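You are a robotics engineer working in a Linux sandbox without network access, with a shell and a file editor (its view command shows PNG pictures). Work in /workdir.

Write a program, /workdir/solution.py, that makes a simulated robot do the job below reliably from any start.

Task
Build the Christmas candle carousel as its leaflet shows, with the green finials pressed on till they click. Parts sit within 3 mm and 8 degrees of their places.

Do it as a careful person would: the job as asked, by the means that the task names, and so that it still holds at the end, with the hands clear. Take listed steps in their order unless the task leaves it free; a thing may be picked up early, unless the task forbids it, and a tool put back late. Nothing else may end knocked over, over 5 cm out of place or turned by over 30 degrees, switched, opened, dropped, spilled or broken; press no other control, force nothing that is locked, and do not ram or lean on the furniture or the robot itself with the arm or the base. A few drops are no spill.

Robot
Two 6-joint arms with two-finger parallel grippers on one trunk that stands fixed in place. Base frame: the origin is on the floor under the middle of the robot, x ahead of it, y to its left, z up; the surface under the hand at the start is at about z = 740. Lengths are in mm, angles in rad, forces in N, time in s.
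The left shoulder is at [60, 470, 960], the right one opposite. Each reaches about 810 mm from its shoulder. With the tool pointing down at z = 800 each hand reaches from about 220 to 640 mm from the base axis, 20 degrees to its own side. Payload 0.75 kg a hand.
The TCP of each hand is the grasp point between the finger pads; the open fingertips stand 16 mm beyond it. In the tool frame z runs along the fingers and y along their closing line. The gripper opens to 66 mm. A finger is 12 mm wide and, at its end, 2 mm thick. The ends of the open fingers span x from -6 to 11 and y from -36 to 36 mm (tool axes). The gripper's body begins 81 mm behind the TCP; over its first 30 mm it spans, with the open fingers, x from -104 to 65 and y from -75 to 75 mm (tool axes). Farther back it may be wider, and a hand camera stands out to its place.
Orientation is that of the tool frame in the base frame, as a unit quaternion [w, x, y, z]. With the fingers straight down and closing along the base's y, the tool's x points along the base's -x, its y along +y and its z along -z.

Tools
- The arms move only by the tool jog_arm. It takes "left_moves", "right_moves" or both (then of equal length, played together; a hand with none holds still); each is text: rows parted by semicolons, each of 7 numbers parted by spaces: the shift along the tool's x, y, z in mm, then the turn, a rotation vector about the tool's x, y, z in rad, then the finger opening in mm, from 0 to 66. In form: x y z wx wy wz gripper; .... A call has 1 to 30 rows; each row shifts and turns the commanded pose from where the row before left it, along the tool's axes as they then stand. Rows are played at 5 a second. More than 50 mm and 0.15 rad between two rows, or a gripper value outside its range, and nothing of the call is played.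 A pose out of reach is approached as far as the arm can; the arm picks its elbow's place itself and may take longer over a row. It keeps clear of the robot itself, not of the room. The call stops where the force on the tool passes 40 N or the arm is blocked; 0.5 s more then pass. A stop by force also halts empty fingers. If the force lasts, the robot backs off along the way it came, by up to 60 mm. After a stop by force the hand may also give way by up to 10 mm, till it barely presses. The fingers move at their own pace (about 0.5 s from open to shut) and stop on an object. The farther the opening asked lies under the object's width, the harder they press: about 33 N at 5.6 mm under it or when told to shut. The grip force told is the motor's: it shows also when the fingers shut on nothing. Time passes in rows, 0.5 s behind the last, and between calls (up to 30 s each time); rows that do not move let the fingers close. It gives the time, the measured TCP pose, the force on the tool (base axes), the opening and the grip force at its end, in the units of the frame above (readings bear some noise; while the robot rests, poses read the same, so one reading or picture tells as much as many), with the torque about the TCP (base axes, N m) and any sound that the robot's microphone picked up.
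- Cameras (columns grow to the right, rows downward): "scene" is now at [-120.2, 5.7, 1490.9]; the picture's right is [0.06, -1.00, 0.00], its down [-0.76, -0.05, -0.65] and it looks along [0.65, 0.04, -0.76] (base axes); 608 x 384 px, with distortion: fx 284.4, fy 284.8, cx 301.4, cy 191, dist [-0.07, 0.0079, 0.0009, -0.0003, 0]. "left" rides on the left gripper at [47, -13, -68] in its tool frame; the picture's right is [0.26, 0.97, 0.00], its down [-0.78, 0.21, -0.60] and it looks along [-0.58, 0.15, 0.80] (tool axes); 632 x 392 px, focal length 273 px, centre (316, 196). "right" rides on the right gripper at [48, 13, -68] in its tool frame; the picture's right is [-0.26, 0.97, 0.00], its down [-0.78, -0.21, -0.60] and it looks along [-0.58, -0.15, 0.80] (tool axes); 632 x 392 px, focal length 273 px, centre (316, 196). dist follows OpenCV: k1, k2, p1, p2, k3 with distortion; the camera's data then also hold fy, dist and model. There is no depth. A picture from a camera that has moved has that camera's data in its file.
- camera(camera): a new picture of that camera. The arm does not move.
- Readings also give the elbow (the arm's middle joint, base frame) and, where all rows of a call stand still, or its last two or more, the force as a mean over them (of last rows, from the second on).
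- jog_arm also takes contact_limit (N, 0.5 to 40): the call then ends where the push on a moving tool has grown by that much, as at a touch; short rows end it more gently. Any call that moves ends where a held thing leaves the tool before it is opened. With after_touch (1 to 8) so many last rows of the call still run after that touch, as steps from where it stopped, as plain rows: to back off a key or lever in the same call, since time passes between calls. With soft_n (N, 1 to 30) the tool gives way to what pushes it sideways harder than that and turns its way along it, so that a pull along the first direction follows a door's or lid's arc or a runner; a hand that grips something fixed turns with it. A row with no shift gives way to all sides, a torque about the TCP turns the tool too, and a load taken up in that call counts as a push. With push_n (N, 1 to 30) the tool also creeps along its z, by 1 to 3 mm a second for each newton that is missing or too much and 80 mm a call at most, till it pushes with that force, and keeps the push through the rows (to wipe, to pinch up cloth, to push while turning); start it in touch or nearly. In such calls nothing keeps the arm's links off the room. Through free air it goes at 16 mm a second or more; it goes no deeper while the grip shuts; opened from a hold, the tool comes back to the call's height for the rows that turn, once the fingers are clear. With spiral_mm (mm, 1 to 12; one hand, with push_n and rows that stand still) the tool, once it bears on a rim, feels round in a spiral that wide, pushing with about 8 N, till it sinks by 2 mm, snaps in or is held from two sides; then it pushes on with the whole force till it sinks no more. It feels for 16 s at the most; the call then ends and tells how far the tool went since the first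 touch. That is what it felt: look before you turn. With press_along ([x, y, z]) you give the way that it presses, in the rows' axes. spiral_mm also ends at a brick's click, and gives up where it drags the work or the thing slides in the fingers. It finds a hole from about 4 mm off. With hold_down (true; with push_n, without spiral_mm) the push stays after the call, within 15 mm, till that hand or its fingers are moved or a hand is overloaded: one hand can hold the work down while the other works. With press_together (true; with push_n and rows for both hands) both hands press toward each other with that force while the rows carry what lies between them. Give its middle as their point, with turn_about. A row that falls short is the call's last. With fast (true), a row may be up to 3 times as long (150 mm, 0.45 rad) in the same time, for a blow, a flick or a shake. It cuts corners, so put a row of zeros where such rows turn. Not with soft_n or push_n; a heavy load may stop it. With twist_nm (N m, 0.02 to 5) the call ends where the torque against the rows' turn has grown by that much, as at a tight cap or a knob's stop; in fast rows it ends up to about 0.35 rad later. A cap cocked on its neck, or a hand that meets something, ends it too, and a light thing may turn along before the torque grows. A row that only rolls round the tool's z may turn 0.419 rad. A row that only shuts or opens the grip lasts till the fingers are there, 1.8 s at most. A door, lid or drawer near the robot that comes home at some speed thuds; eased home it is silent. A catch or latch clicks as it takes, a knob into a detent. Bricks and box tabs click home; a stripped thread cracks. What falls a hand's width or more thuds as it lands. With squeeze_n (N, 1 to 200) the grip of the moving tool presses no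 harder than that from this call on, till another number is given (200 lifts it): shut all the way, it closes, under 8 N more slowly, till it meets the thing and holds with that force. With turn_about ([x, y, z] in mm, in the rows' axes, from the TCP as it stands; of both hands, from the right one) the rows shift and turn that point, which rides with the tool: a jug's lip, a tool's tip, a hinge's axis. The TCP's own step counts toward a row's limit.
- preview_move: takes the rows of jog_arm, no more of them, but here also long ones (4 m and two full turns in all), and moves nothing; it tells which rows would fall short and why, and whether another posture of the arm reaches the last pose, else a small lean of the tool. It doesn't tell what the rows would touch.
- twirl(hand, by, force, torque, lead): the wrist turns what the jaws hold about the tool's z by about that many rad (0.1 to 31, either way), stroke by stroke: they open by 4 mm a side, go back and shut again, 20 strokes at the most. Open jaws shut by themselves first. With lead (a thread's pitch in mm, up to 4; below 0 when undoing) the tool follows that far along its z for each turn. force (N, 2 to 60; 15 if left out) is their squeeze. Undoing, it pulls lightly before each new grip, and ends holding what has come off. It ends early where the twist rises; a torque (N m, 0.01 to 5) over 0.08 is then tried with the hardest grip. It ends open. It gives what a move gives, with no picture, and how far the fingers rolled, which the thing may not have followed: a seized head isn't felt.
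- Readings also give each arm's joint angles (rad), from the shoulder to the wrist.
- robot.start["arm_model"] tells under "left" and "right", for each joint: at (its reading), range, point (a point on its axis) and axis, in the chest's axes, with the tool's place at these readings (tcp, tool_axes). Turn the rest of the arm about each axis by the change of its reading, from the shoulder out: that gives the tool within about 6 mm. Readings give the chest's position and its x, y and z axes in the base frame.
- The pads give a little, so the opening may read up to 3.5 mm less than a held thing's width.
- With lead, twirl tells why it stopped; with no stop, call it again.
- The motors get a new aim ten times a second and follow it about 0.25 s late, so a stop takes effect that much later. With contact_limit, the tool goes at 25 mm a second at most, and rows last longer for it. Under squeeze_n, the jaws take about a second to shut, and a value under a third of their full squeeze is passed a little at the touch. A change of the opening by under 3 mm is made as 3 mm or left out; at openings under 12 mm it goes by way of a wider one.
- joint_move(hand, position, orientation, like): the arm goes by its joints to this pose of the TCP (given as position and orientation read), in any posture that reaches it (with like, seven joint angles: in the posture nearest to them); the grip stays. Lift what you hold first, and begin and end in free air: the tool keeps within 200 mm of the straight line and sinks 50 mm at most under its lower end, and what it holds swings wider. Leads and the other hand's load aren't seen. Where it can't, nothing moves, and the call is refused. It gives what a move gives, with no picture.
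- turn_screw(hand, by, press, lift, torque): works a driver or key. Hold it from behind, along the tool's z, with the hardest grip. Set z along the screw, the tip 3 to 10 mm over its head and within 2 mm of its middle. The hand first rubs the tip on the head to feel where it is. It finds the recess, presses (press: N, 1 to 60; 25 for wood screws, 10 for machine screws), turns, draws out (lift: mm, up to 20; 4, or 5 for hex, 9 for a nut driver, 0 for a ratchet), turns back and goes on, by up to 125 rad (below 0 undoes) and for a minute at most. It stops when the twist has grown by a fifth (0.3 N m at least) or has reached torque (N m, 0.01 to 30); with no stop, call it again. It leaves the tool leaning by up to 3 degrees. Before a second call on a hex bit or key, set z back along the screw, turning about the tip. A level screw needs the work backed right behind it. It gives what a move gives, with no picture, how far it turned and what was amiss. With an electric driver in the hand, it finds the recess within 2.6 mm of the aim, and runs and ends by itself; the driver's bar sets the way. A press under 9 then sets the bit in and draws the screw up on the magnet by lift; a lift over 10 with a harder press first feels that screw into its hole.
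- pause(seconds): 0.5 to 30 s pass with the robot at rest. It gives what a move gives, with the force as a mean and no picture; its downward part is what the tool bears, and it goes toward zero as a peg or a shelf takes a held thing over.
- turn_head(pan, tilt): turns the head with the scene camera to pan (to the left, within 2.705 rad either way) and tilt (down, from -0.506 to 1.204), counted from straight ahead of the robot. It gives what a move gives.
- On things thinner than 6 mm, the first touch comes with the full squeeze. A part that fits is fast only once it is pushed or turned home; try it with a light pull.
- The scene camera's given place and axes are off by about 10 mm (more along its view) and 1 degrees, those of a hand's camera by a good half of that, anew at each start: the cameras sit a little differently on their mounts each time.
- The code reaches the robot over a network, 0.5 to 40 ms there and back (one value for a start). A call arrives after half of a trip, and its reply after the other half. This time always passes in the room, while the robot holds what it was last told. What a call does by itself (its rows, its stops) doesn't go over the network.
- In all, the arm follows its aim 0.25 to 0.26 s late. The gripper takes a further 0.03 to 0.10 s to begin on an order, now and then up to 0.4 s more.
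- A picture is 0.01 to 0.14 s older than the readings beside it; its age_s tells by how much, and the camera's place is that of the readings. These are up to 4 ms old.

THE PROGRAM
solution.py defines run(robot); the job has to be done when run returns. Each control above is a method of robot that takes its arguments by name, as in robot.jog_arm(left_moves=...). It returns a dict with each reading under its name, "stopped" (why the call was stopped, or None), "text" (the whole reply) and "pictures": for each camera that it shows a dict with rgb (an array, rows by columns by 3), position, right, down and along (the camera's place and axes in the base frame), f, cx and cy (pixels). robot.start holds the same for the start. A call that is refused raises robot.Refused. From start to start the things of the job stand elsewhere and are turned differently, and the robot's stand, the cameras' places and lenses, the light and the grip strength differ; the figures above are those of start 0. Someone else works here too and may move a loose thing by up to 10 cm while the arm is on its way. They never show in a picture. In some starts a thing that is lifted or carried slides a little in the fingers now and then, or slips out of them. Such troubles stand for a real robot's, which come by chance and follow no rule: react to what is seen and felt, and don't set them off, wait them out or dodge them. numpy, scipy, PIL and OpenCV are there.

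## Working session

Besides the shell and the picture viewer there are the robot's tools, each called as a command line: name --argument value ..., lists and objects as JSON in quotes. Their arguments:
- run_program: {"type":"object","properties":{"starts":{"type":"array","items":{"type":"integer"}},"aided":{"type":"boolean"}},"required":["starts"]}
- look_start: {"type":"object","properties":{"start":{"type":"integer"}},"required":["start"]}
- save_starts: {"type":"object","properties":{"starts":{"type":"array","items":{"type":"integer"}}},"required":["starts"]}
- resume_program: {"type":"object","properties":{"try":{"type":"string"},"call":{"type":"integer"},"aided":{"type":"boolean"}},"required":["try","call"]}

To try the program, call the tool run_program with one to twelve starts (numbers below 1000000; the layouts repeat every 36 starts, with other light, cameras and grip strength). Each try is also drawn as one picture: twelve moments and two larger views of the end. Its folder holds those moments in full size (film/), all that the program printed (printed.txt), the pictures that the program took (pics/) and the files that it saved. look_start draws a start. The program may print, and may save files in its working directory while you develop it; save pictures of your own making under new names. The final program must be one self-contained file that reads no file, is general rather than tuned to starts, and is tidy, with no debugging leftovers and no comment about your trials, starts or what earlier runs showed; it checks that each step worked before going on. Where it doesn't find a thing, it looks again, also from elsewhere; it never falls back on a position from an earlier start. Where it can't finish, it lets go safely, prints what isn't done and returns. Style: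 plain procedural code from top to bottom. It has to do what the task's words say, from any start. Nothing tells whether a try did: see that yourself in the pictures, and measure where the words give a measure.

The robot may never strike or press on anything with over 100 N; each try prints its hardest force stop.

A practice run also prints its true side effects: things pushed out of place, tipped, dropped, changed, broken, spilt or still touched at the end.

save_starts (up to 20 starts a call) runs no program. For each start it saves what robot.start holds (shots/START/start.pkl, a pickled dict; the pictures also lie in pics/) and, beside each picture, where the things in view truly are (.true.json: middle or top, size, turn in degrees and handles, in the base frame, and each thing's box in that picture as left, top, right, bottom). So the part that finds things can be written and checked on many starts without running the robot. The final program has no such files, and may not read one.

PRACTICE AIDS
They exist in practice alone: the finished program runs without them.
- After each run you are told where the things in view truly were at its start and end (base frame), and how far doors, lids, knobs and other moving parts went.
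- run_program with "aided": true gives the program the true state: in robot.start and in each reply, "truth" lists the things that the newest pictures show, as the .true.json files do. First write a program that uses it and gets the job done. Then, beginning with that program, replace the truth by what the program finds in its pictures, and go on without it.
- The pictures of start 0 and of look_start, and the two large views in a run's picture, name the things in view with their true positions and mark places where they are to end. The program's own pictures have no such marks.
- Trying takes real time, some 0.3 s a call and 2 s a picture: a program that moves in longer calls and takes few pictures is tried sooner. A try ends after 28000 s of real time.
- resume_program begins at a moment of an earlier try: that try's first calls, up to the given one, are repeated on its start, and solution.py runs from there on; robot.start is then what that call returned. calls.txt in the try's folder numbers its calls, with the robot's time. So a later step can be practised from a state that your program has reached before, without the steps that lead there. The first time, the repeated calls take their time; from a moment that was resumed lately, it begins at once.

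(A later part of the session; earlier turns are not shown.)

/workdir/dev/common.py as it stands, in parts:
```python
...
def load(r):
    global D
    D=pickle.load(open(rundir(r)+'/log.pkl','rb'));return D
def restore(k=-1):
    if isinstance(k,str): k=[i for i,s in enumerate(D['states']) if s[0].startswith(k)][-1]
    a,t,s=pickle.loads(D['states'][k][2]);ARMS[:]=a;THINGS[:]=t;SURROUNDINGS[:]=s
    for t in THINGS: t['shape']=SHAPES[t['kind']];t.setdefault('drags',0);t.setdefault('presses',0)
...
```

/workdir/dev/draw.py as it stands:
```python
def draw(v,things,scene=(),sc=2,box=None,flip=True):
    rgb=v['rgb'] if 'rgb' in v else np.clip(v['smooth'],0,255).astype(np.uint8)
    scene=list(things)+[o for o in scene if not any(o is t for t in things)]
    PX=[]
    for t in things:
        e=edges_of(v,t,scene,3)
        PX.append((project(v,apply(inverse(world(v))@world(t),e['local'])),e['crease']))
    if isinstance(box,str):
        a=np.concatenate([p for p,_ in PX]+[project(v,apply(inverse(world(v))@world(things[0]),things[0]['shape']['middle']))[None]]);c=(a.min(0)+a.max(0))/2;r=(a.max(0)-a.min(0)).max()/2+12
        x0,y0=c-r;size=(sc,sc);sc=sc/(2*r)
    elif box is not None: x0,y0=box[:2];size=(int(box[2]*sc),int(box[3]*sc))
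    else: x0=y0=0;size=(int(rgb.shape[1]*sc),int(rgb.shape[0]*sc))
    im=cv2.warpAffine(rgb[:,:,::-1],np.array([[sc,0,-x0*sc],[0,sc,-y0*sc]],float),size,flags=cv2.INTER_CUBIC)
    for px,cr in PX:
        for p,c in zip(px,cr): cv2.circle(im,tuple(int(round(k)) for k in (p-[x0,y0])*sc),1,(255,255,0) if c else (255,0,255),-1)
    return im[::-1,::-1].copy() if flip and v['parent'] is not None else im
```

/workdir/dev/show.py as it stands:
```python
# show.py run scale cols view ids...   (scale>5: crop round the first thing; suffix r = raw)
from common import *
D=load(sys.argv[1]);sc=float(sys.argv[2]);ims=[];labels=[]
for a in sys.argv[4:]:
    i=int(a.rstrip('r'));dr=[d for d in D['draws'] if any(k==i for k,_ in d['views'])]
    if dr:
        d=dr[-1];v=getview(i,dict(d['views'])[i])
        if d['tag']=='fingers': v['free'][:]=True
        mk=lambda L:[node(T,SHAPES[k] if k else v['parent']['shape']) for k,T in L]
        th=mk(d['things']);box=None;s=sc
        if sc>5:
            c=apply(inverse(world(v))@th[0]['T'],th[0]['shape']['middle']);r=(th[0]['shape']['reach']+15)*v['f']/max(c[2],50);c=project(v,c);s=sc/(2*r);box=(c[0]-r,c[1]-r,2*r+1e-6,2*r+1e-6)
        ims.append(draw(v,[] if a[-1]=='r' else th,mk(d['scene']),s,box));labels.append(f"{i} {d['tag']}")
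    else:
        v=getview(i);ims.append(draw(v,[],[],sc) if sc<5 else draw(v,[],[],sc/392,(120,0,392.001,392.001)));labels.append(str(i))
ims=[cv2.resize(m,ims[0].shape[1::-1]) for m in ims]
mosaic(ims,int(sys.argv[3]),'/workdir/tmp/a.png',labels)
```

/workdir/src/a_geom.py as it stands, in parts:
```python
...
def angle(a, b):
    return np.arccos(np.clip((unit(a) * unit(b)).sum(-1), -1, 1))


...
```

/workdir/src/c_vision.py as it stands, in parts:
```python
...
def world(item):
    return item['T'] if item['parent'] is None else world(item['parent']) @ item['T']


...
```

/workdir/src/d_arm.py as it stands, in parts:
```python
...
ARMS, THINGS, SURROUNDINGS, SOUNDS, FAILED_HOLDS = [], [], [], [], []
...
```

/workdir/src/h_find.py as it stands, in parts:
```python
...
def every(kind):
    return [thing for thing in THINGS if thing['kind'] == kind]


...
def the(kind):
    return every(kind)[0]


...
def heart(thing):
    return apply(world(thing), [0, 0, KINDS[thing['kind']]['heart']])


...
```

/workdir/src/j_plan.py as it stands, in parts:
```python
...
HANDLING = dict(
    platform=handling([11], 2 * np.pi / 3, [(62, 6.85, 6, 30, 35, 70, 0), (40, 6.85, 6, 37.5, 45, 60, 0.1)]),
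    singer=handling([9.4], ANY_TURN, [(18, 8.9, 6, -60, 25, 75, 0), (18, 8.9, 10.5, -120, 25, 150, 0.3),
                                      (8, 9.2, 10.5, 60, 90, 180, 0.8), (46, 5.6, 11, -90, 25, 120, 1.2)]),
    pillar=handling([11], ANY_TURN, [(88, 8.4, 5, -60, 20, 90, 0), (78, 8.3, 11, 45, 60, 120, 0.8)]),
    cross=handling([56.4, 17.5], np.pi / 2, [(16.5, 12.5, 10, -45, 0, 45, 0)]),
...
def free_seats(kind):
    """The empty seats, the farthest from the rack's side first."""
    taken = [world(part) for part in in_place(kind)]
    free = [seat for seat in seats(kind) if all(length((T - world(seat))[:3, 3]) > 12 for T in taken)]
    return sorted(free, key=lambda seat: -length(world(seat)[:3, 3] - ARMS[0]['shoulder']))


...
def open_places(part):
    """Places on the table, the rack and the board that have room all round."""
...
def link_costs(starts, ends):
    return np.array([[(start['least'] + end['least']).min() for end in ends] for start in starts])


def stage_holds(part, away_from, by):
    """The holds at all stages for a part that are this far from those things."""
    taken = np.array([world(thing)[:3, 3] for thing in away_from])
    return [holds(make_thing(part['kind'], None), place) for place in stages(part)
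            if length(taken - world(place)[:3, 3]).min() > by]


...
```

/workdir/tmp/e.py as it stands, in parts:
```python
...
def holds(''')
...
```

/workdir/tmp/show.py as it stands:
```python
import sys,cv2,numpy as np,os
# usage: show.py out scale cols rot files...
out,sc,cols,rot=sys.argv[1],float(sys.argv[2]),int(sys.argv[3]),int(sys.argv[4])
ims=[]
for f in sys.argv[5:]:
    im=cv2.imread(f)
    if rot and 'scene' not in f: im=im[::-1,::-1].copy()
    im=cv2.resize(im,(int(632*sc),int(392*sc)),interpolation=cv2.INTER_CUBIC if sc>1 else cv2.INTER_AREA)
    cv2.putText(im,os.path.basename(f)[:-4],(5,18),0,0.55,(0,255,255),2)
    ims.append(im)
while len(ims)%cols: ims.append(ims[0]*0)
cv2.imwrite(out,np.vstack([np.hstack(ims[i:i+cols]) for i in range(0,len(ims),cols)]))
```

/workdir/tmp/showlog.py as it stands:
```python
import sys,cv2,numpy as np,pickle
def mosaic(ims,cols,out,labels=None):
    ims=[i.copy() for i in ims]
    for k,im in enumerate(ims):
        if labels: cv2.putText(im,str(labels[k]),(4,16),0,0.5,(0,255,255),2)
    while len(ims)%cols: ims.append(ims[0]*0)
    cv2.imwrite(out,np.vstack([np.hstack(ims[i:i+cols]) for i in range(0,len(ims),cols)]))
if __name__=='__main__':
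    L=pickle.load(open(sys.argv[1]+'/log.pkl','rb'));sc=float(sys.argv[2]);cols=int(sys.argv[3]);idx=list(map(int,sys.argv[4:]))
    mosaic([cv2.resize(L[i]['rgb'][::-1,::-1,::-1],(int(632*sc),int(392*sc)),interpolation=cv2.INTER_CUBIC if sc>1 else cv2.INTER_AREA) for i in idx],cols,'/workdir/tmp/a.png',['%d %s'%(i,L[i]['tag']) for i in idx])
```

View /workdir/runs/028_start166/film.png

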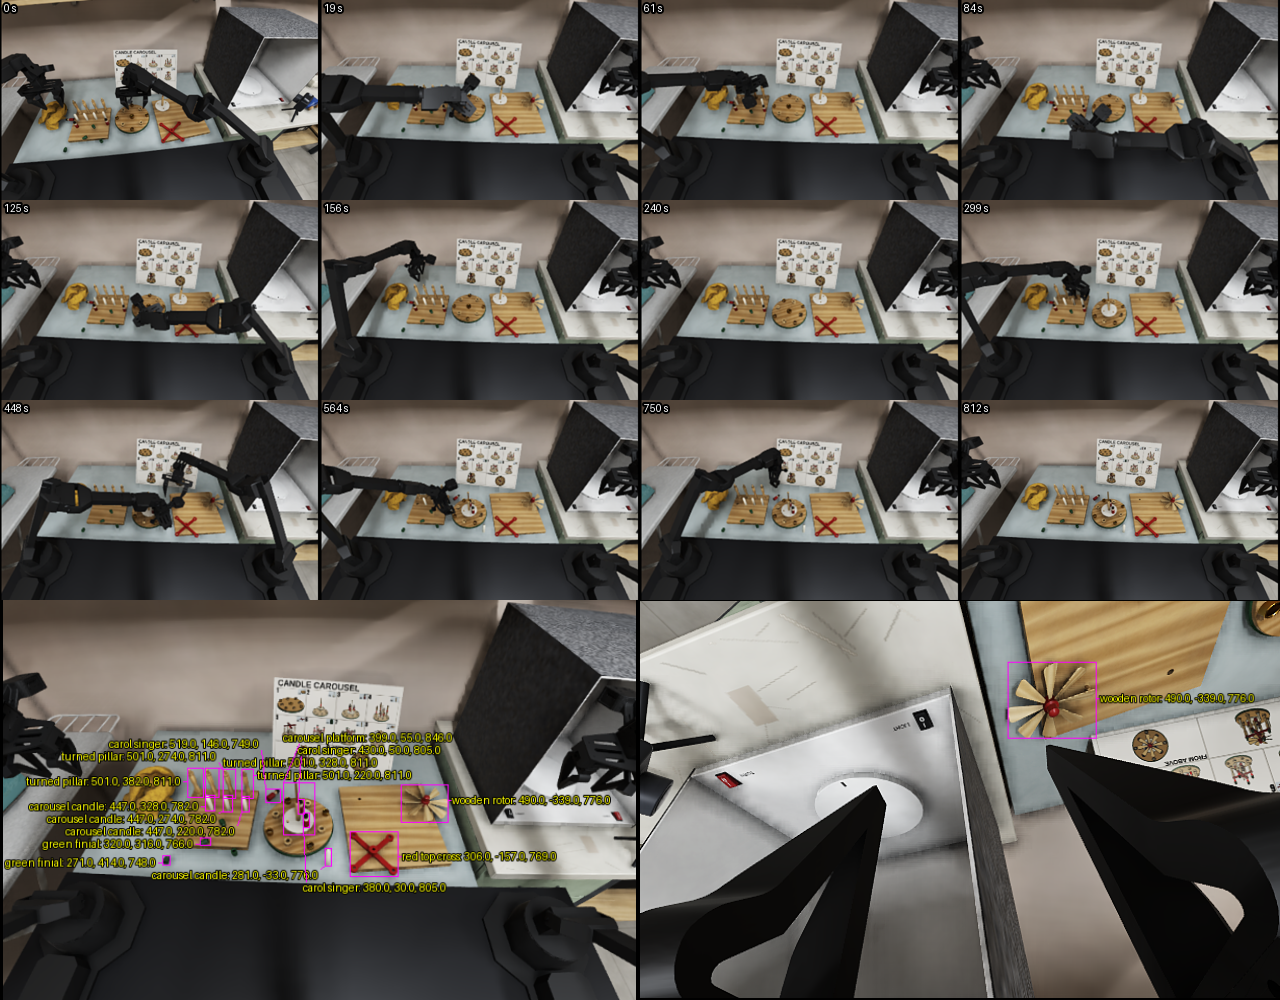

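```bash
cd /workdir/dev && export OMP_NUM_THREADS=1 && cat > t_166.py <<'E'
from common import *
import common
D=load('28_166')
for tag in ('s4','s6'):
    restore([i for i,s in enumerate(D['states']) if s[0]==tag][0])
    part=[p for p in every('singer') if not p['seated']][0]
    print(tag,world(part)[:3],open_places(part))
    st=holds(part,part)
    G=HANDLING['singer']['grasps']
    al=lambda g:round(float(np.degrees(angle(-G[g][:3,2],np.array([0,0,1.])))))
    for a in range(2): print('pick',a,[(g,al(g),round(float(c),1)) for g,c in enumerate(st['least'][a,0]) if np.isfinite(c)])
    goal=holds(part,free_seats('singer')[0])
    for a in range(2): print('seat',a,[(g,al(g),round(float(c),1)) for g,c in enumerate(goal['least'][a,0]) if np.isfinite(c)])
    stops=stage_holds(part,[part],45)
    for s,c1,c2 in zip(stops,link_costs([st],stops)[0],link_costs([goal],stops)[0]):
        print(world(s['place'])[:3,3].round(),world(s['place'])[:3,2].round(1),round(s['least'].min(),1),round(c1,1),round(c2,1))
E
python3 t_166.py
```

```text
s4 [[ -0.18  -0.98   0.1  459.38]
 [ -0.     0.1    1.   417.02]
 [ -0.98   0.18  -0.02 748.36]] [array([520., -36., 740.]), array([ 484., -120.,  758.]), array([520., 144., 740.]), array([ 532., -192.,  758.]), array([ 316., -300.,  758.]), array([ 436., -192.,  758.])]
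pick 0 [(48, 98, 3.4)]
pick 1 []
seat 0 [(1, 52, 1.0), (2, 45, 0.9), (3, 37, 0.9), (13, 38, 0.7), (14, 45, 0.5), (15, 53, 0.7), (16, 60, 0.7), (17, 68, 1.0), (27, 60, 3.9), (28, 52, 1.3), (29, 45, 1.1), (30, 37, 1.1), (39, 30, 2.3), (40, 38, 0.8), (41, 45, 0.8), (42, 53, 1.0), (43, 60, 1.0), (44, 68, 1.3), (56, 60, 3.7), (76, 68, 2.6), (77, 60, 2.2), (78, 52, 2.1), (79, 45, 2.0), (80, 37, 2.0), (86, 8, 2.4), (87, 15, 1.7), (88, 23, 1.4), (89, 30, 1.4), (90, 38, 1.5), (91, 45, 1.6), (92, 53, 1.8), (93, 60, 1.9), (94, 68, 1.9), (95, 75, 2.0), (96, 83, 2.7)]
seat 1 [(1, 52, 2.6), (2, 45, 2.1), (3, 37, 2.2), (13, 38, 2.0), (14, 45, 1.6), (15, 53, 1.7), (28, 52, 3.0), (29, 45, 2.2), (30, 37, 2.0), (39, 30, 3.8), (40, 38, 1.6), (41, 45, 1.3), (42, 53, 1.5), (77, 60, 3.1), (78, 52, 2.7), (79, 45, 2.8), (80, 37, 2.5), (89, 30, 3.2), (90, 38, 2.0), (91, 45, 1.9), (92, 53, 1.9), (93, 60, 2.8)]
[520. -36. 740.] [0. 0. 1.] 0.1 inf 1.6
[520. -36. 749.] [ 1.  0. -0.] 2.3 inf inf
[520. -36. 749.] [ 0.  1. -0.] 2.3 inf 6.1
[520. -36. 749.] [-1.  0. -0.] 1.8 inf inf
[520. -36. 749.] [-0. -1. -0.] 2.2 inf inf
[ 484. -120.  758.] [0. 0. 1.] 0.1 inf 2.0
[ 484. -120.  767.] [ 1.  0. -0.] 1.1 inf inf
[ 484. -120.  767.] [ 0.  1. -0.] 1.1 inf 4.3
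[ 484. -120.  767.] [-1.  0. -0.] 1.3 inf 2.9
[ 484. -120.  767.] [-0. -1. -0.] 1.2 inf 2.8
[520. 144. 740.] [0. 0. 1.] 0.2 inf 2.7
[520. 144. 749.] [ 1.  0. -0.] 2.0 6.8 inf
[520. 144. 749.] [ 0.  1. -0.] 2.6 7.5 inf
[520. 144. 749.] [-1.  0. -0.] 2.5 7.1 inf
[520. 144. 749.] [-0. -1. -0.] 1.7 7.0 inf
[ 532. -192.  758.] [0. 0. 1.] 0.1 inf 2.0
[ 532. -192.  767.] [ 1.  0. -0.] 1.1 inf inf
[ 532. -192.  767.] [ 0.  1. -0.] 1.1 inf inf
[ 532. -192.  767.] [-1.  0. -0.] 1.3 inf 3.3
[ 532. -192.  767.] [-0. -1. -0.] 1.2 inf 2.8
[ 316. -300.  758.] [0. 0. 1.] 0.3 inf 2.1
[ 316. -300.  767.] [ 1.  0. -0.] 1.1 inf 2.8
[ 316. -300.  767.] [ 0.  1. -0.] 1.2 inf 2.8
[ 316. -300.  767.] [-1.  0. -0.] 1.4 inf inf
[ 316. -300.  767.] [-0. -1. -0.] 1.3 inf 2.7
[ 436. -192.  758.] [0. 0. 1.] 0.2 inf 2.0
[ 436. -192.  767.] [ 1.  0. -0.] 1.1 inf inf
[ 436. -192.  767.] [ 0.  1. -0.] 1.1 inf 3.7
[ 436. -192.  767.] [-1.  0. -0.] 1.3 inf 3.1
[ 436. -192.  767.] [-0. -1. -0.] 1.2 inf 2.9
s6 [[  0.11   0.59   0.8  496.35]
 [  0.15   0.79  -0.6  161.68]
 [ -0.98   0.18   0.   748.03]] [array([520., -36., 740.]), array([ 484., -120.,  758.]), array([520., 144., 740.]), array([ 532., -192.,  758.]), array([ 316., -300.,  758.]), array([ 436., -192.,  758.])]
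pick 0 [(23, 90, 3.9), (24, 82, 4.4), (46, 83, 1.8), (47, 90, 1.2), (48, 98, 2.9), (59, 83, 1.5), (60, 90, 1.4), (73, 90, 4.4), (97, 90, 2.5), (98, 98, 2.2), (99, 105, 2.3), (100, 112, 4.8)]
pick 1 []
seat 0 [(1, 52, 1.0), (2, 45, 0.9), (3, 37, 0.9), (13, 38, 0.7), (14, 45, 0.5), (15, 53, 0.7), (16, 60, 0.7), (17, 68, 1.0), (27, 60, 3.9), (28, 52, 1.3), (29, 45, 1.1), (30, 37, 1.1), (39, 30, 2.3), (40, 38, 0.8), (41, 45, 0.8), (42, 53, 1.0), (43, 60, 1.0), (44, 68, 1.3), (56, 60, 3.7), (76, 68, 2.6), (77, 60, 2.2), (78, 52, 2.1), (79, 45, 2.0), (80, 37, 2.0), (86, 8, 2.4), (87, 15, 1.7), (88, 23, 1.4), (89, 30, 1.4), (90, 38, 1.5), (91, 45, 1.6), (92, 53, 1.8), (93, 60, 1.9), (94, 68, 1.9), (95, 75, 2.0), (96, 83, 2.7)]
seat 1 [(1, 52, 2.6), (2, 45, 2.1), (3, 37, 2.2), (13, 38, 2.0), (14, 45, 1.6), (15, 53, 1.7), (28, 52, 3.0), (29, 45, 2.2), (30, 37, 2.0), (39, 30, 3.8), (40, 38, 1.6), (41, 45, 1.3), (42, 53, 1.5), (77, 60, 3.1), (78, 52, 2.7), (79, 45, 2.8), (80, 37, 2.5), (89, 30, 3.2), (90, 38, 2.0), (91, 45, 1.9), (92, 53, 1.9), (93, 60, 2.8)]
[520. -36. 740.] [0. 0. 1.] 0.1 inf 1.6
[520. -36. 749.] [ 1.  0. -0.] 2.3 inf inf
[520. -36. 749.] [ 0.  1. -0.] 2.3 inf 6.1
[520. -36. 749.] [-1.  0. -0.] 1.8 inf inf
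[520. -36. 749.] [-0. -1. -0.] 2.2 inf inf
[ 484. -120.  758.] [0. 0. 1.] 0.1 inf 2.0
[ 484. -120.  767.] [ 1.  0. -0.] 1.1 inf inf
[ 484. -120.  767.] [ 0.  1. -0.] 1.1 inf 4.3
[ 484. -120.  767.] [-1.  0. -0.] 1.3 inf 2.9
[ 484. -120.  767.] [-0. -1. -0.] 1.2 inf 2.8
[ 532. -192.  758.] [0. 0. 1.] 0.1 inf 2.0
[ 532. -192.  767.] [ 1.  0. -0.] 1.1 inf inf
[ 532. -192.  767.] [ 0.  1. -0.] 1.1 inf inf
[ 532. -192.  767.] [-1.  0. -0.] 1.3 inf 3.3
[ 532. -192.  767.] [-0. -1. -0.] 1.2 inf 2.8
[ 316. -300.  758.] [0. 0. 1.] 0.3 inf 2.1
[ 316. -300.  767.] [ 1.  0. -0.] 1.1 inf 2.8
[ 316. -300.  767.] [ 0.  1. -0.] 1.2 inf 2.8
[ 316. -300.  767.] [-1.  0. -0.] 1.4 inf inf
[ 316. -300.  767.] [-0. -1. -0.] 1.3 inf 2.7
[ 436. -192.  758.] [0. 0. 1.] 0.2 inf 2.0
[ 436. -192.  767.] [ 1.  0. -0.] 1.1 inf inf
[ 436. -192.  767.] [ 0.  1. -0.] 1.1 inf 3.7
[ 436. -192.  767.] [-1.  0. -0.] 1.3 inf 3.1
[ 436. -192.  767.] [-0. -1. -0.] 1.2 inf 2.9
```

```bash
cd /workdir && for r in runs/028_*; do n=${r##*start}; [ $n = 163 -o $n = 166 ] && continue; echo "== $n $(ls $r | tr '\n' ' ')"; W=150 X='zzz' ./lg 28_$n | grep -B4 'TROUBLE' | grep -v SAVE; done | head -120
```

```text
== 137 calls.txt film.png log.pkl log.txt printed.txt solution.py 
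[c524 v148] plan cross total [1.35] direct [1.35] pick [0.06] seat [0.31 0.31]
[c524 v148] hold cross right at [431. -240. 756.] lean 0 grasp 10 alpha 30 bent 1 open 41.00 cost 0.49
[c524 v148] hold cross right at [498. 5. 872.] lean 0 grasp 10 alpha 30 bent 1 open 41.00 cost 0.31
[c528 v149] approach cross 0.02 [0.35 -1.97 -0.19 0.04 0.01 -0.]
[c529 v149] TROUBLE the cross is not where it was
== 138 calls.txt film.png log.pkl log.txt printed.txt solution.py 
[c573 v159] plan cross total [1.03] direct [1.03] pick [0.06] seat [0.31 0.19]
[c573 v159] hold cross right at [360. -278. 757.] lean 0 grasp 8 alpha 15 bent 1 open 41.00 cost 0.28
[c573 v159] hold cross right at [449. -35. 872.] lean 0 grasp 8 alpha 15 bent 1 open 41.00 cost 0.20
[c577 v160] approach cross 0.00 [-0.98 -0.81 -0.24 0. 0. -0.01]
[c578 v160] TROUBLE the cross is not where it was
== 139 calls.txt film.png log.pkl log.txt printed.txt solution.py 
== 140 calls.txt film.png log.pkl log.txt printed.txt solution.py 
[c169 v43] approach cup 0.75 [0.11 0.15 -0.07 -0. 0. -0.]
[c170 v43] settle [1.27 1.01 1.35]
[c171 v43] settle [-0.7 -1.56 -2.43]
[c172 v43] settle [2. 1.09 3.4]
[c173 v43] TROUBLE the fingers did not get round the cup
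== 141 calls.txt film.png log.pkl log.txt printed.txt solution.py 
== 142 calls.txt film.png log.pkl log.txt printed.txt solution.py 
[c854 v228] plan candle total [2.84 2.95 3.08 3.21] direct [inf inf inf inf] pick [0.09 0.09 0.1 0.1] seat [inf 0.22]
[c854 v228] hold candle left at [536. 172. 744.] lean 1 grasp 12 alpha 30 bent 1 open 30.00 cost 0.22
[c854 v228] hold candle left at [421. -30. 759.] lean 0 grasp 12 alpha 30 bent 1 open 30.00 cost 0.23
[c860 v229] approach candle 0.85 [0.1 4.06 0.08 0.01 -0. -0.]
[c861 v229] TROUBLE the candle is not where it was
== 143 calls.txt film.png log.pkl log.txt printed.txt solution.py 
[c418 v108] approach pillar 0.88 [-1.36 0.9 0.27 0. 0.01 -0.]
[c419 v108] settle [2.15 -1.01 1.87]
[c420 v108] settle [-1.33 0.85 -0.76]
[c421 v108] settle [-2.24 0.88 -3.79]
[c422 v108] TROUBLE the fingers did not get round the pillar
== 148 calls.txt film.png log.pkl log.txt printed.txt solution.py 
[c269 v64] approach singer 0.80 [-0.03 0.13 -0.39 0.02 -0.02 0.]
[c270 v64] settle [0.89 1.55 2.6]
[c271 v64] settle [0.09 -0.89 1.37]
[c272 v64] settle [-1.6 -0.89 -3.37]
[c273 v64] TROUBLE the fingers did not get round the singer
--
[c884 v224] plan candle total [1.48 inf inf inf] direct [1.48 inf inf inf] pick [0.09 0.09 0.1 0.1] seat [inf 0.15]
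[c884 v224] hold candle right at [437. 132. 756.] lean 0 grasp 14 alpha 45 bent 1 open 30.00 cost 0.51
[c884 v224] hold candle right at [539. -117. 759.] lean 0 grasp 14 alpha 45 bent 1 open 30.00 cost 0.42
[c890 v225] approach candle 0.06 [0.77 -0.56 0. 0.01 0.01 0.]
[c891 v225] TROUBLE the candle is not where it was
--
[c954 v243] plan candle total [3.45 3.63 3.68] direct [3.45 3.63 3.68] pick [0.09 0.1 0.1] seat [2.36 inf]
[c954 v243] hold candle left at [533. 180. 745.] lean 0 grasp 16 alpha 60 bent 1 open 30.00 cost 0.68
[c954 v243] hold candle left at [582. 2. 759.] lean 0 grasp 16 alpha 60 bent 1 open 19.00 cost 2.40
[c959 v244] approach candle 0.02 [-0.13 0.11 -0.02 -0. -0. -0.]
[c960 v244] TROUBLE the candle is not where it was
--
[c1018 v260] plan candle total [1.35 1.51] direct [1.35 1.51] pick [0.1 0.1] seat [0.34 0.09]
[c1018 v260] hold candle left at [532. 235. 745.] lean 0 grasp 13 alpha 37 bent 1 open 30.00 cost 0.36
[c1018 v260] hold candle left at [421. -74. 759.] lean 0 grasp 13 alpha 37 bent 1 open 30.00 cost 0.34
[c1023 v261] approach candle 0.06 [-0.92 0.38 -0.3 -0.01 -0.02 0.]
[c1024 v261] TROUBLE the candle is not where it was
== 157 calls.txt film.png log.pkl log.txt printed.txt solution.py 
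== 168 calls.txt film.png log.pkl log.txt printed.txt solution.py 
```

```bash
cd /workdir && for n in 137 138 148 142; do W=150 X='zzz' ./lg 28_$n | grep -A30 'not where' | grep 'TROUBLE\|examine'; done; cd dev; python3 show.py 28_148 0.6 3 225 244 261; cp ../tmp/a.png ../tmp/b.png; python3 show.py 28_137 0.6 3 147 148 149
```

```text
[c529 v149] TROUBLE the cross is not where it was
[c545 v153] examine cross [428.14 -270.49 767.98] 0.13 0.84 moved [-4.45 -28.95 1.29]
[c578 v160] TROUBLE the cross is not where it was
[c593 v164] examine cross [359.27 -308.56 768.1] 0.12 0.88 moved [-0.32 -28.81 0.32]
[c891 v225] TROUBLE the candle is not where it was
[c910 v229] examine candle [429.56 138.1 793.67] 0.64 0.64 moved [-8.23 7.33 0.36]
[c960 v244] TROUBLE the candle is not where it was
[c978 v248] examine candle [525.18 183.72 782.27] 0.17 0.70 moved [-7.32 3.37 0.68]
[c1024 v261] TROUBLE the candle is not where it was
[c1042 v265] examine candle [525.82 237.99 782.12] 0.31 0.67 moved [-4.68 2.57 0.44]
[c861 v229] TROUBLE the candle is not where it was
[c879 v233] examine candle [535.59 175.73 781.66] 0.49 0.86 moved [-0.32 -0.09 0.51]
```

View /workdir/tmp/b.png

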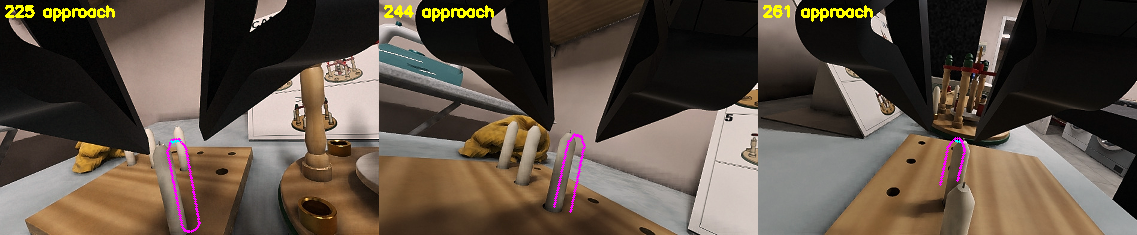

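View /workdir/tmp/a.png

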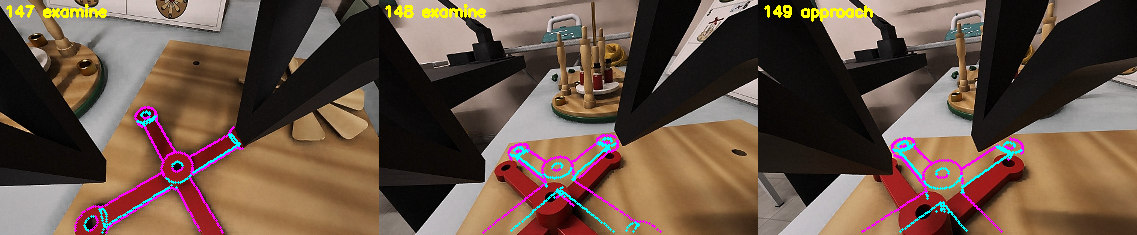

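```bash
cd /workdir && W=170 X='track\|measure\|stock\|SAVE\|inspect\|down\|spot' ./lg 28_148 'SAVE found' | awk '{print}' | sed -n 12,125p
```

```text
[c155 v38] drag miss [-0.17 -0.65 0.12 0.01 -0. 0.01] 19.90
[c164 v40] base off [-5.76 0.62 -0.35 0. -0. -0.07]
[c164 v40] hold cup right at [528. -122. 758.] lean 0 grasp 5 alpha 8 bent 1 open 36.40 cost 0.57
[c164 v40] hold cup right at [528. -122. 758.] lean 0 grasp 5 alpha 8 bent 1 open 36.40 cost 0.57
[c168 v41] approach cup 0.75 [-0.25 -0.04 0.61 -0. 0. -0.]
[c169 v41] settle [0.69 1.45 1.7]
[c170 v41] settle [0.92 0.37 1.84]
[c171 v41] settle [-0.08 0.22 -1.43]
[c173 v42] approach cup 0.75 [-0.36 -0.15 0.66 -0. 0.01 -0.]
[c174 v42] settle [1.42 0.13 0.37]
[c175 v42] settle [0.8 -0.36 1.47]
[c176 v42] settle [-0.31 -0.04 0.07]
[c178 v42] drag miss [-2. -1.01 0.02 0. -0.01 0.01] 19.90
[c179 v42] drag miss [-1.8 -1.01 -0.01 0. -0.01 0.01] 19.90
[c180 v42] drag miss [0.41 -0.04 -0.1 0. -0.01 0.01] 19.90
[c188 v44] base off [2.47 -0.23 -0.07 -0. 0. -0.02]
[c197 v46] examine platform [572.92 -253.05 803.79] 0.04 0.87 moved [0.36 0.46 -0.49]
[c197 v46] plan platform total [0.76] direct [0.76] pick [0.14] seat [0.08 0.1]
[c197 v46] hold platform right at [573. -253. 764.] lean 0 grasp 0 alpha 30 bent 1 open 29.70 cost 0.18
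[c197 v46] hold platform right at [502. -36. 778.] lean 0 grasp 0 alpha 30 bent 1 open 29.70 cost 0.12
[c202 v47] approach platform 0.86 [0.02 -0.08 -0.33 -0. 0.01 -0.]
[c203 v47] settle [1.7 0.32 1.63]
[c204 v47] settle [1.89 0.19 3.04]
[c205 v47] settle [-0.02 -0.19 -1.91]
[c207 v48] approach platform 0.83 [0.36 0.17 -0.74 -0. 0.01 -0.01]
[c208 v48] settle [2.25 0.28 1.74]
[c209 v48] settle [0.59 -0.13 0.62]
[c210 v48] gripped 12.90 13.70 [32.93 -0.45 59.42]
[c228 v56] RESULT platform True 0.82 [0.53 0.02 0.02 -0. -0. 0.]
[c240 v58] examine singer [504.29 340.36 748.22] 90.58 0.86 moved [-0.32 -0.16 0.37]
[c249 v60] examine singer [487.9 268.71 770.61] 0.43 0.87 moved [-0.28 -0.27 0.17]
[c258 v62] examine singer [458.09 119.74 770.65] 0.41 0.83 moved [-0.23 0.21 0.29]
[c258 v62] plan singer total [inf 4.26 1.71] direct [inf 4.26 1.71] pick [2.22 0.22 0.16] seat [2.03 0.41]
[c258 v62] hold singer right at [458. 120. 757.] lean 0 grasp 14 alpha 45 bent 1 open 33.80 cost 0.92
[c258 v62] hold singer right at [500. -67. 778.] lean 0 grasp 14 alpha 45 bent 1 open 33.80 cost 0.41
[c265 v63] approach singer 0.83 [-0.23 -0.07 -0.3 0.02 -0.01 -0.]
[c266 v63] settle [0.87 1.76 2.67]
[c267 v63] settle [-0.59 0.1 1.38]
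[c269 v64] approach singer 0.80 [-0.03 0.13 -0.39 0.02 -0.02 0.]
[c270 v64] settle [0.89 1.55 2.6]
[c271 v64] settle [0.09 -0.89 1.37]
[c272 v64] settle [-1.6 -0.89 -3.37]
[c273 v64] TROUBLE the fingers did not get round the singer
[c290 v68] examine singer [458.03 119.64 770.53] 0.42 0.81 moved [0.22 0.1 0.28]
[c290 v68] plan singer total [inf 4.26 1.96] direct [inf 4.26 1.96] pick [2.22 0.22 0.17] seat [2.03 0.41]
[c290 v68] hold singer right at [458. 120. 757.] lean 0 grasp 14 alpha 45 bent 1 open 33.80 cost 1.17
[c290 v68] hold singer right at [499. -67. 778.] lean 0 grasp 14 alpha 45 bent 1 open 33.80 cost 0.41
[c293 v68] REFUSED right it found no way there; nothing moved [0.01 -1.36 2.14 -0. 1.6 0.]
[c298 v69] approach singer 0.80 [-0.18 0.14 -0.12 0.03 -0.01 0.]
[c299 v69] settle [-0.55 1.6 1.42]
[c300 v69] settle [1.45 0.07 1.81]
[c301 v69] settle [0.59 0.24 1.16]
[c303 v70] approach singer 0.78 [0.02 0.51 -0.25 0.04 -0.01 -0.]
[c304 v70] settle [-0.05 1.05 2.45]
[c305 v70] settle [-0.77 0.16 0.69]
[c306 v70] gripped 16.80 17.80 [18.3 0.95 19.81]
[c325 v78] RESULT singer True 0.87 [0.68 0.21 0.26 0.01 -0. -0.]
[c326 v78] plan singer total [inf 2.44] direct [inf 2.44] pick [2.22 0.22] seat [1.21 3.26]
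[c326 v78] hold singer left at [488. 269. 757.] lean 0 grasp 14 alpha 45 bent 1 open 33.80 cost 0.60
[c326 v78] hold singer left at [529. -23. 778.] lean 0 grasp 14 alpha 45 bent 1 open 26.80 cost 1.25
[c332 v79] approach singer 0.76 [-0.14 0.11 -0.04 0.01 -0. 0.]
[c333 v79] settle [1.37 -1.16 0.85]
[c334 v79] settle [0.87 -0.66 0.65]
[c335 v79] settle [0.66 -0.56 0.25]
[c337 v80] approach singer 0.72 [-0.51 -0.33 0.51 0.03 -0.02 -0.]
[c338 v80] settle [1.06 -0.51 0.51]
[c339 v80] settle [-0.79 0.97 0.5]
[c340 v80] settle [-1.27 -0.83 -0.4]
[c341 v80] gripped 16.80 17.80 [16.65 0.15 17.93]
[c342 v80] route room left 0.92 [9.8 4.42]
[c344 v80] REFUSED left it found no way there; nothing moved [-0.57 0.76 1.02 -0.76 0.97 1.13]
[c351 v82] in hand 0.71 0.69 [-0. -0. 0. -0. 0. 0.]
[c357 v86] in hand 0.73 0.70 [-0. -0. 0. 0. 0. 0.]
[c362 v88] RESULT singer True 0.85 [0.35 0.52 0.08 0.01 -0.01 0.]
[c363 v88] plan singer total [8.46] direct [inf] pick [1.91] seat [0.42 0.43]
[c363 v88] hold singer left at [505. 326. 748.] lean 91 grasp 61 alpha 98 bent 1 open 34.40 cost 1.91
[c363 v88] hold singer left at [388. 60. 749.] lean 92 grasp 61 alpha 98 bent 1 open 34.40 cost 1.53
[c369 v89] approach singer 0.83 [0.28 -0.14 0.06 0. -0. -0.]
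[c370 v89] settle [0.11 0.39 -1.28]
[c372 v90] approach singer 0.81 [0.69 0. 0.25 0.01 -0.01 -0.]
[c373 v90] settle [0.93 -0.8 -0.01]
[c374 v90] settle [1.22 0.19 0.1]
[c375 v90] settle [0.73 0.09 0.9]
[c376 v90] gripped 17.20 18.40 [11.01 -0.55 8.49]
[c391 v96] RESULT singer True 0.85 [1.58 -1.15 0.66 0. -0.02 0.]
[c392 v96] plan singer total [2.86] direct [2.86] pick [1.35] seat [0.42 0.44]
[c392 v96] hold singer left at [387. 61. 748.] lean 91 grasp 43 alpha 60 bent 1 open 33.80 cost 1.62
[c392 v96] hold singer left at [475. -19. 778.] lean 0 grasp 43 alpha 60 bent 1 open 33.80 cost 0.97
[c393 v96] route room left 0.63 [9.8 1.62]
[c393 v96] explored 0.70 3
[c397 v97] approach singer 0.87 [-0.04 -0.19 0.11 0. -0.01 0.]
[c398 v97] settle [-0.39 -1.09 0.62]
[c399 v97] settle [-0.1 1.03 -0.77]
[c400 v97] settle [-1.02 1.02 -1.08]
[c402 v98] approach singer 0.78 [0.28 -0.41 0.08 0. -0.01 0.]
[c403 v98] settle [1.11 -1.39 -0.01]
[c404 v98] settle [0.33 -0.57 0.8]
[c405 v98] gripped 16.80 17.80 [18.47 -0.14 18.7]
[c407 v98] REFUSED left it found no way there; nothing moved [-1.12 0.78 1.21 1.33 0.89 -2.01]
[c425 v106] RESULT singer True 0.83 [0.77 -0.27 0.25 0.01 -0.01 -0.]
[c426 v106] plan pillar total [2.43 2.6 2.63 2.66] direct [2.43 2.6 2.63 2.66] pick [0.22 0.25 0.18 0.08] seat [1.16 0.24]
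[c426 v106] hold pillar left at [586. 127. 745.] lean 0 grasp 17 alpha 68 bent 1 open 32.80 cost 0.87
[c426 v106] hold pillar left at [571. -62. 760.] lean 0 grasp 17 alpha 67 bent 1 open 32.80 cost 1.16
[c431 v107] approach pillar 0.90 [0.2 0.17 0.13 -0. 0.01 0.]
[c432 v107] settle [1.39 -1.17 0.22]
[c433 v107] settle [-0.34 -0.56 -0.08]
[c435 v108] approach pillar 0.90 [0. 0.16 0.2 -0. 0. 0.]
[c436 v108] settle [0.84 -1.29 1.02]
[c437 v108] settle [0.43 -0.28 1.32]
[c438 v108] gripped 15.60 16.80 [82.18 0.17 39.05]
[c441 v108] REFUSED left it found no way there; nothing moved [-0.67 0.41 0.98 -1.35 0.55 1.45]
[c459 v116] RESULT pillar True 0.87 [-0.25 0.9 -0.42 -0. -0. -0.]
[c460 v116] plan pillar total [1.53 1.75 2.09] direct [1.53 1.75 2.09] pick [0.14 0.18 0.08] seat [0.45 0.08]
[c460 v116] hold pillar left at [587. 181. 745.] lean 0 grasp 14 alpha 45 bent 1 open 32.80 cost 0.45
```

```bash
cd /workdir && W=130 X='zzz' ./lg 28_148 'c460' | grep 'hold \(finial\|lump\|pillar\)\|approach \(finial\|pillar\)\|examine finial\|rescue\|route\|get clear\|clearing\|ARRIVAL\|JOG' | sed -n 1,60p; cd dev; python3 -c "
from common import *
D=load('28_148');restore('found');print(the('rack')['T'][:3]);print([ (t['kind'],heart(t).round()) for t in THINGS if t['kind'] in('candle',)])"
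```

```text
[c460 v116] hold pillar left at [587. 181. 745.] lean 0 grasp 14 alpha 45 bent 1 open 32.80 cost 0.45
[c460 v116] hold pillar left at [476. -105. 760.] lean 0 grasp 14 alpha 45 bent 1 open 32.80 cost 0.45
[c466 v117] approach pillar 0.90 [0. 0.91 -0.25 0. 0. 0.]
[c471 v118] approach pillar 0.88 [0.24 1.12 -0.18 0. 0. 0.]
[c505 v130] examine finial [461.65 372.64 746.78] 97.62 0.86 moved [0.25 0.03 -0.38]
[c513 v132] examine finial [437.5 254.77 765.05] 97.43 0.76 moved [1.97 -0.59 -0.58]
[c521 v134] examine finial [458.27 159.16 765.11] 97.29 0.77 moved [-0.2 2.25 -0.08]
[c531 v136] examine finial [600.03 89.71 746.03] 95.10 0.84 moved [0.14 -0.34 -1.07]
[c531 v136] hold pillar left at [586. 235. 745.] lean 0 grasp 11 alpha 23 bent 1 open 32.80 cost 0.13
[c531 v136] hold pillar left at [527. 33. 760.] lean 0 grasp 11 alpha 22 bent 1 open 32.80 cost 0.08
[c536 v137] approach pillar 0.83 [0.31 -0. -0.14 -0. -0. -0.]
[c540 v138] approach pillar 0.83 [0.12 -0.05 -0.58 -0. 0. -0.]
[c564 v146] hold pillar left at [586. 289. 745.] lean 0 grasp 11 alpha 22 bent 1 open 32.80 cost 0.08
[c564 v146] hold pillar left at [432. -11. 760.] lean 0 grasp 11 alpha 22 bent 1 open 32.80 cost 0.08
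[c569 v147] approach pillar 0.89 [-0.22 0.23 -0.51 -0. -0. -0.]
[c573 v148] approach pillar 0.88 [-0.34 0.35 -0.18 0. -0. -0.]
[c641 v172] hold finial left at [468. 159. 766.] lean 97 grasp 28 alpha 52 bent 1 open 32.60 cost 1.58
[c641 v172] hold finial left at [571. -62. 880.] lean 0 grasp 28 alpha 52 bent 1 open 32.60 cost 1.68
[c646 v173] approach finial 0.74 [-0.07 -0.37 0.24 -0.01 0. -0.]
[c651 v174] approach finial 0.73 [-0.21 -0.39 0.7 -0.01 0. 0.]
[c685 v182] hold finial left at [440. 264. 766.] lean 97 grasp 42 alpha 53 bent 1 open 32.60 cost 1.25
[c685 v182] hold finial left at [477. -105. 880.] lean 0 grasp 42 alpha 52 bent 1 open 32.60 cost 1.45
[c690 v183] approach finial 0.82 [-0.09 -0.31 -0.51 0.01 -0. -0.]
[c693 v184] approach finial 0.85 [0.03 -0.23 -0.75 0.01 -0.01 0.]
[c728 v192] hold finial left at [467. 364. 748.] lean 98 grasp 42 alpha 52 bent 1 open 32.60 cost 1.91
[c728 v192] hold finial left at [526. 33. 880.] lean 0 grasp 42 alpha 52 bent 1 open 32.60 cost 1.08
[c730 v192] route room left 0.89 [9.8 8.82]
[c736 v193] approach finial 0.84 [-0.07 0.36 0.08 -0. -0. 0.]
[c740 v194] approach finial 0.85 [-0.07 0.2 0.04 0. -0.01 -0.]
[c776 v202] clearing [('candle', array([533., 126., 782.]))]
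[c805 v210] rescue finial [600. 90. 746.] [5.43 inf inf 5.04 4.63 inf]
[c805 v210] hold lump left at [598. 86. 748.] lean 0 grasp 109 alpha 30 bent 1 open 60.00 cost 3.23
[c805 v210] hold lump left at [436. 228. 767.] lean 0 grasp 109 alpha 30 bent 1 open 60.00 cost 1.40
[c811 v211] approach finial 0.71 [-0.4 0.47 -0.19 0. 0. 0.]
[c815 v212] approach finial 0.72 [-0.73 0.5 -0.04 0.01 0.01 -0.]
[c832 v214] examine finial [439.69 232.4 765.17] 94.50 0.84 moved [-0.41 3.78 -1.02]
[c832 v214] hold finial left at [448. 226. 766.] lean 94 grasp 3 alpha 38 bent -1 open 32.60 cost 1.69
[c832 v214] hold finial left at [432. -13. 880.] lean 0 grasp 3 alpha 37 bent 1 open 32.60 cost 0.65
[c837 v215] approach finial 0.62 [-0.25 -0.21 0.16 -0. 0.01 -0.]
[c841 v216] approach finial 0.49 [-0.57 -0.12 0.5 -0. 0.02 0.]
[c1104 v285] route room right 0.69 [9.8 9.8]
[c1121 v293] route room right 0.64 [9.8 9.8]
[c1121 v293] route room right 0.64 [9.8 9.8]
[[  1.    -0.    -0.   505.12]
 [  0.     1.    -0.   207.82]
 [  0.     0.     1.   738.64]]
[('candle', array([533., 126., 782.])), ('candle', array([533., 180., 782.])), ('candle', array([532., 235., 782.])), ('candle', array([532., 289., 782.]))]
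```

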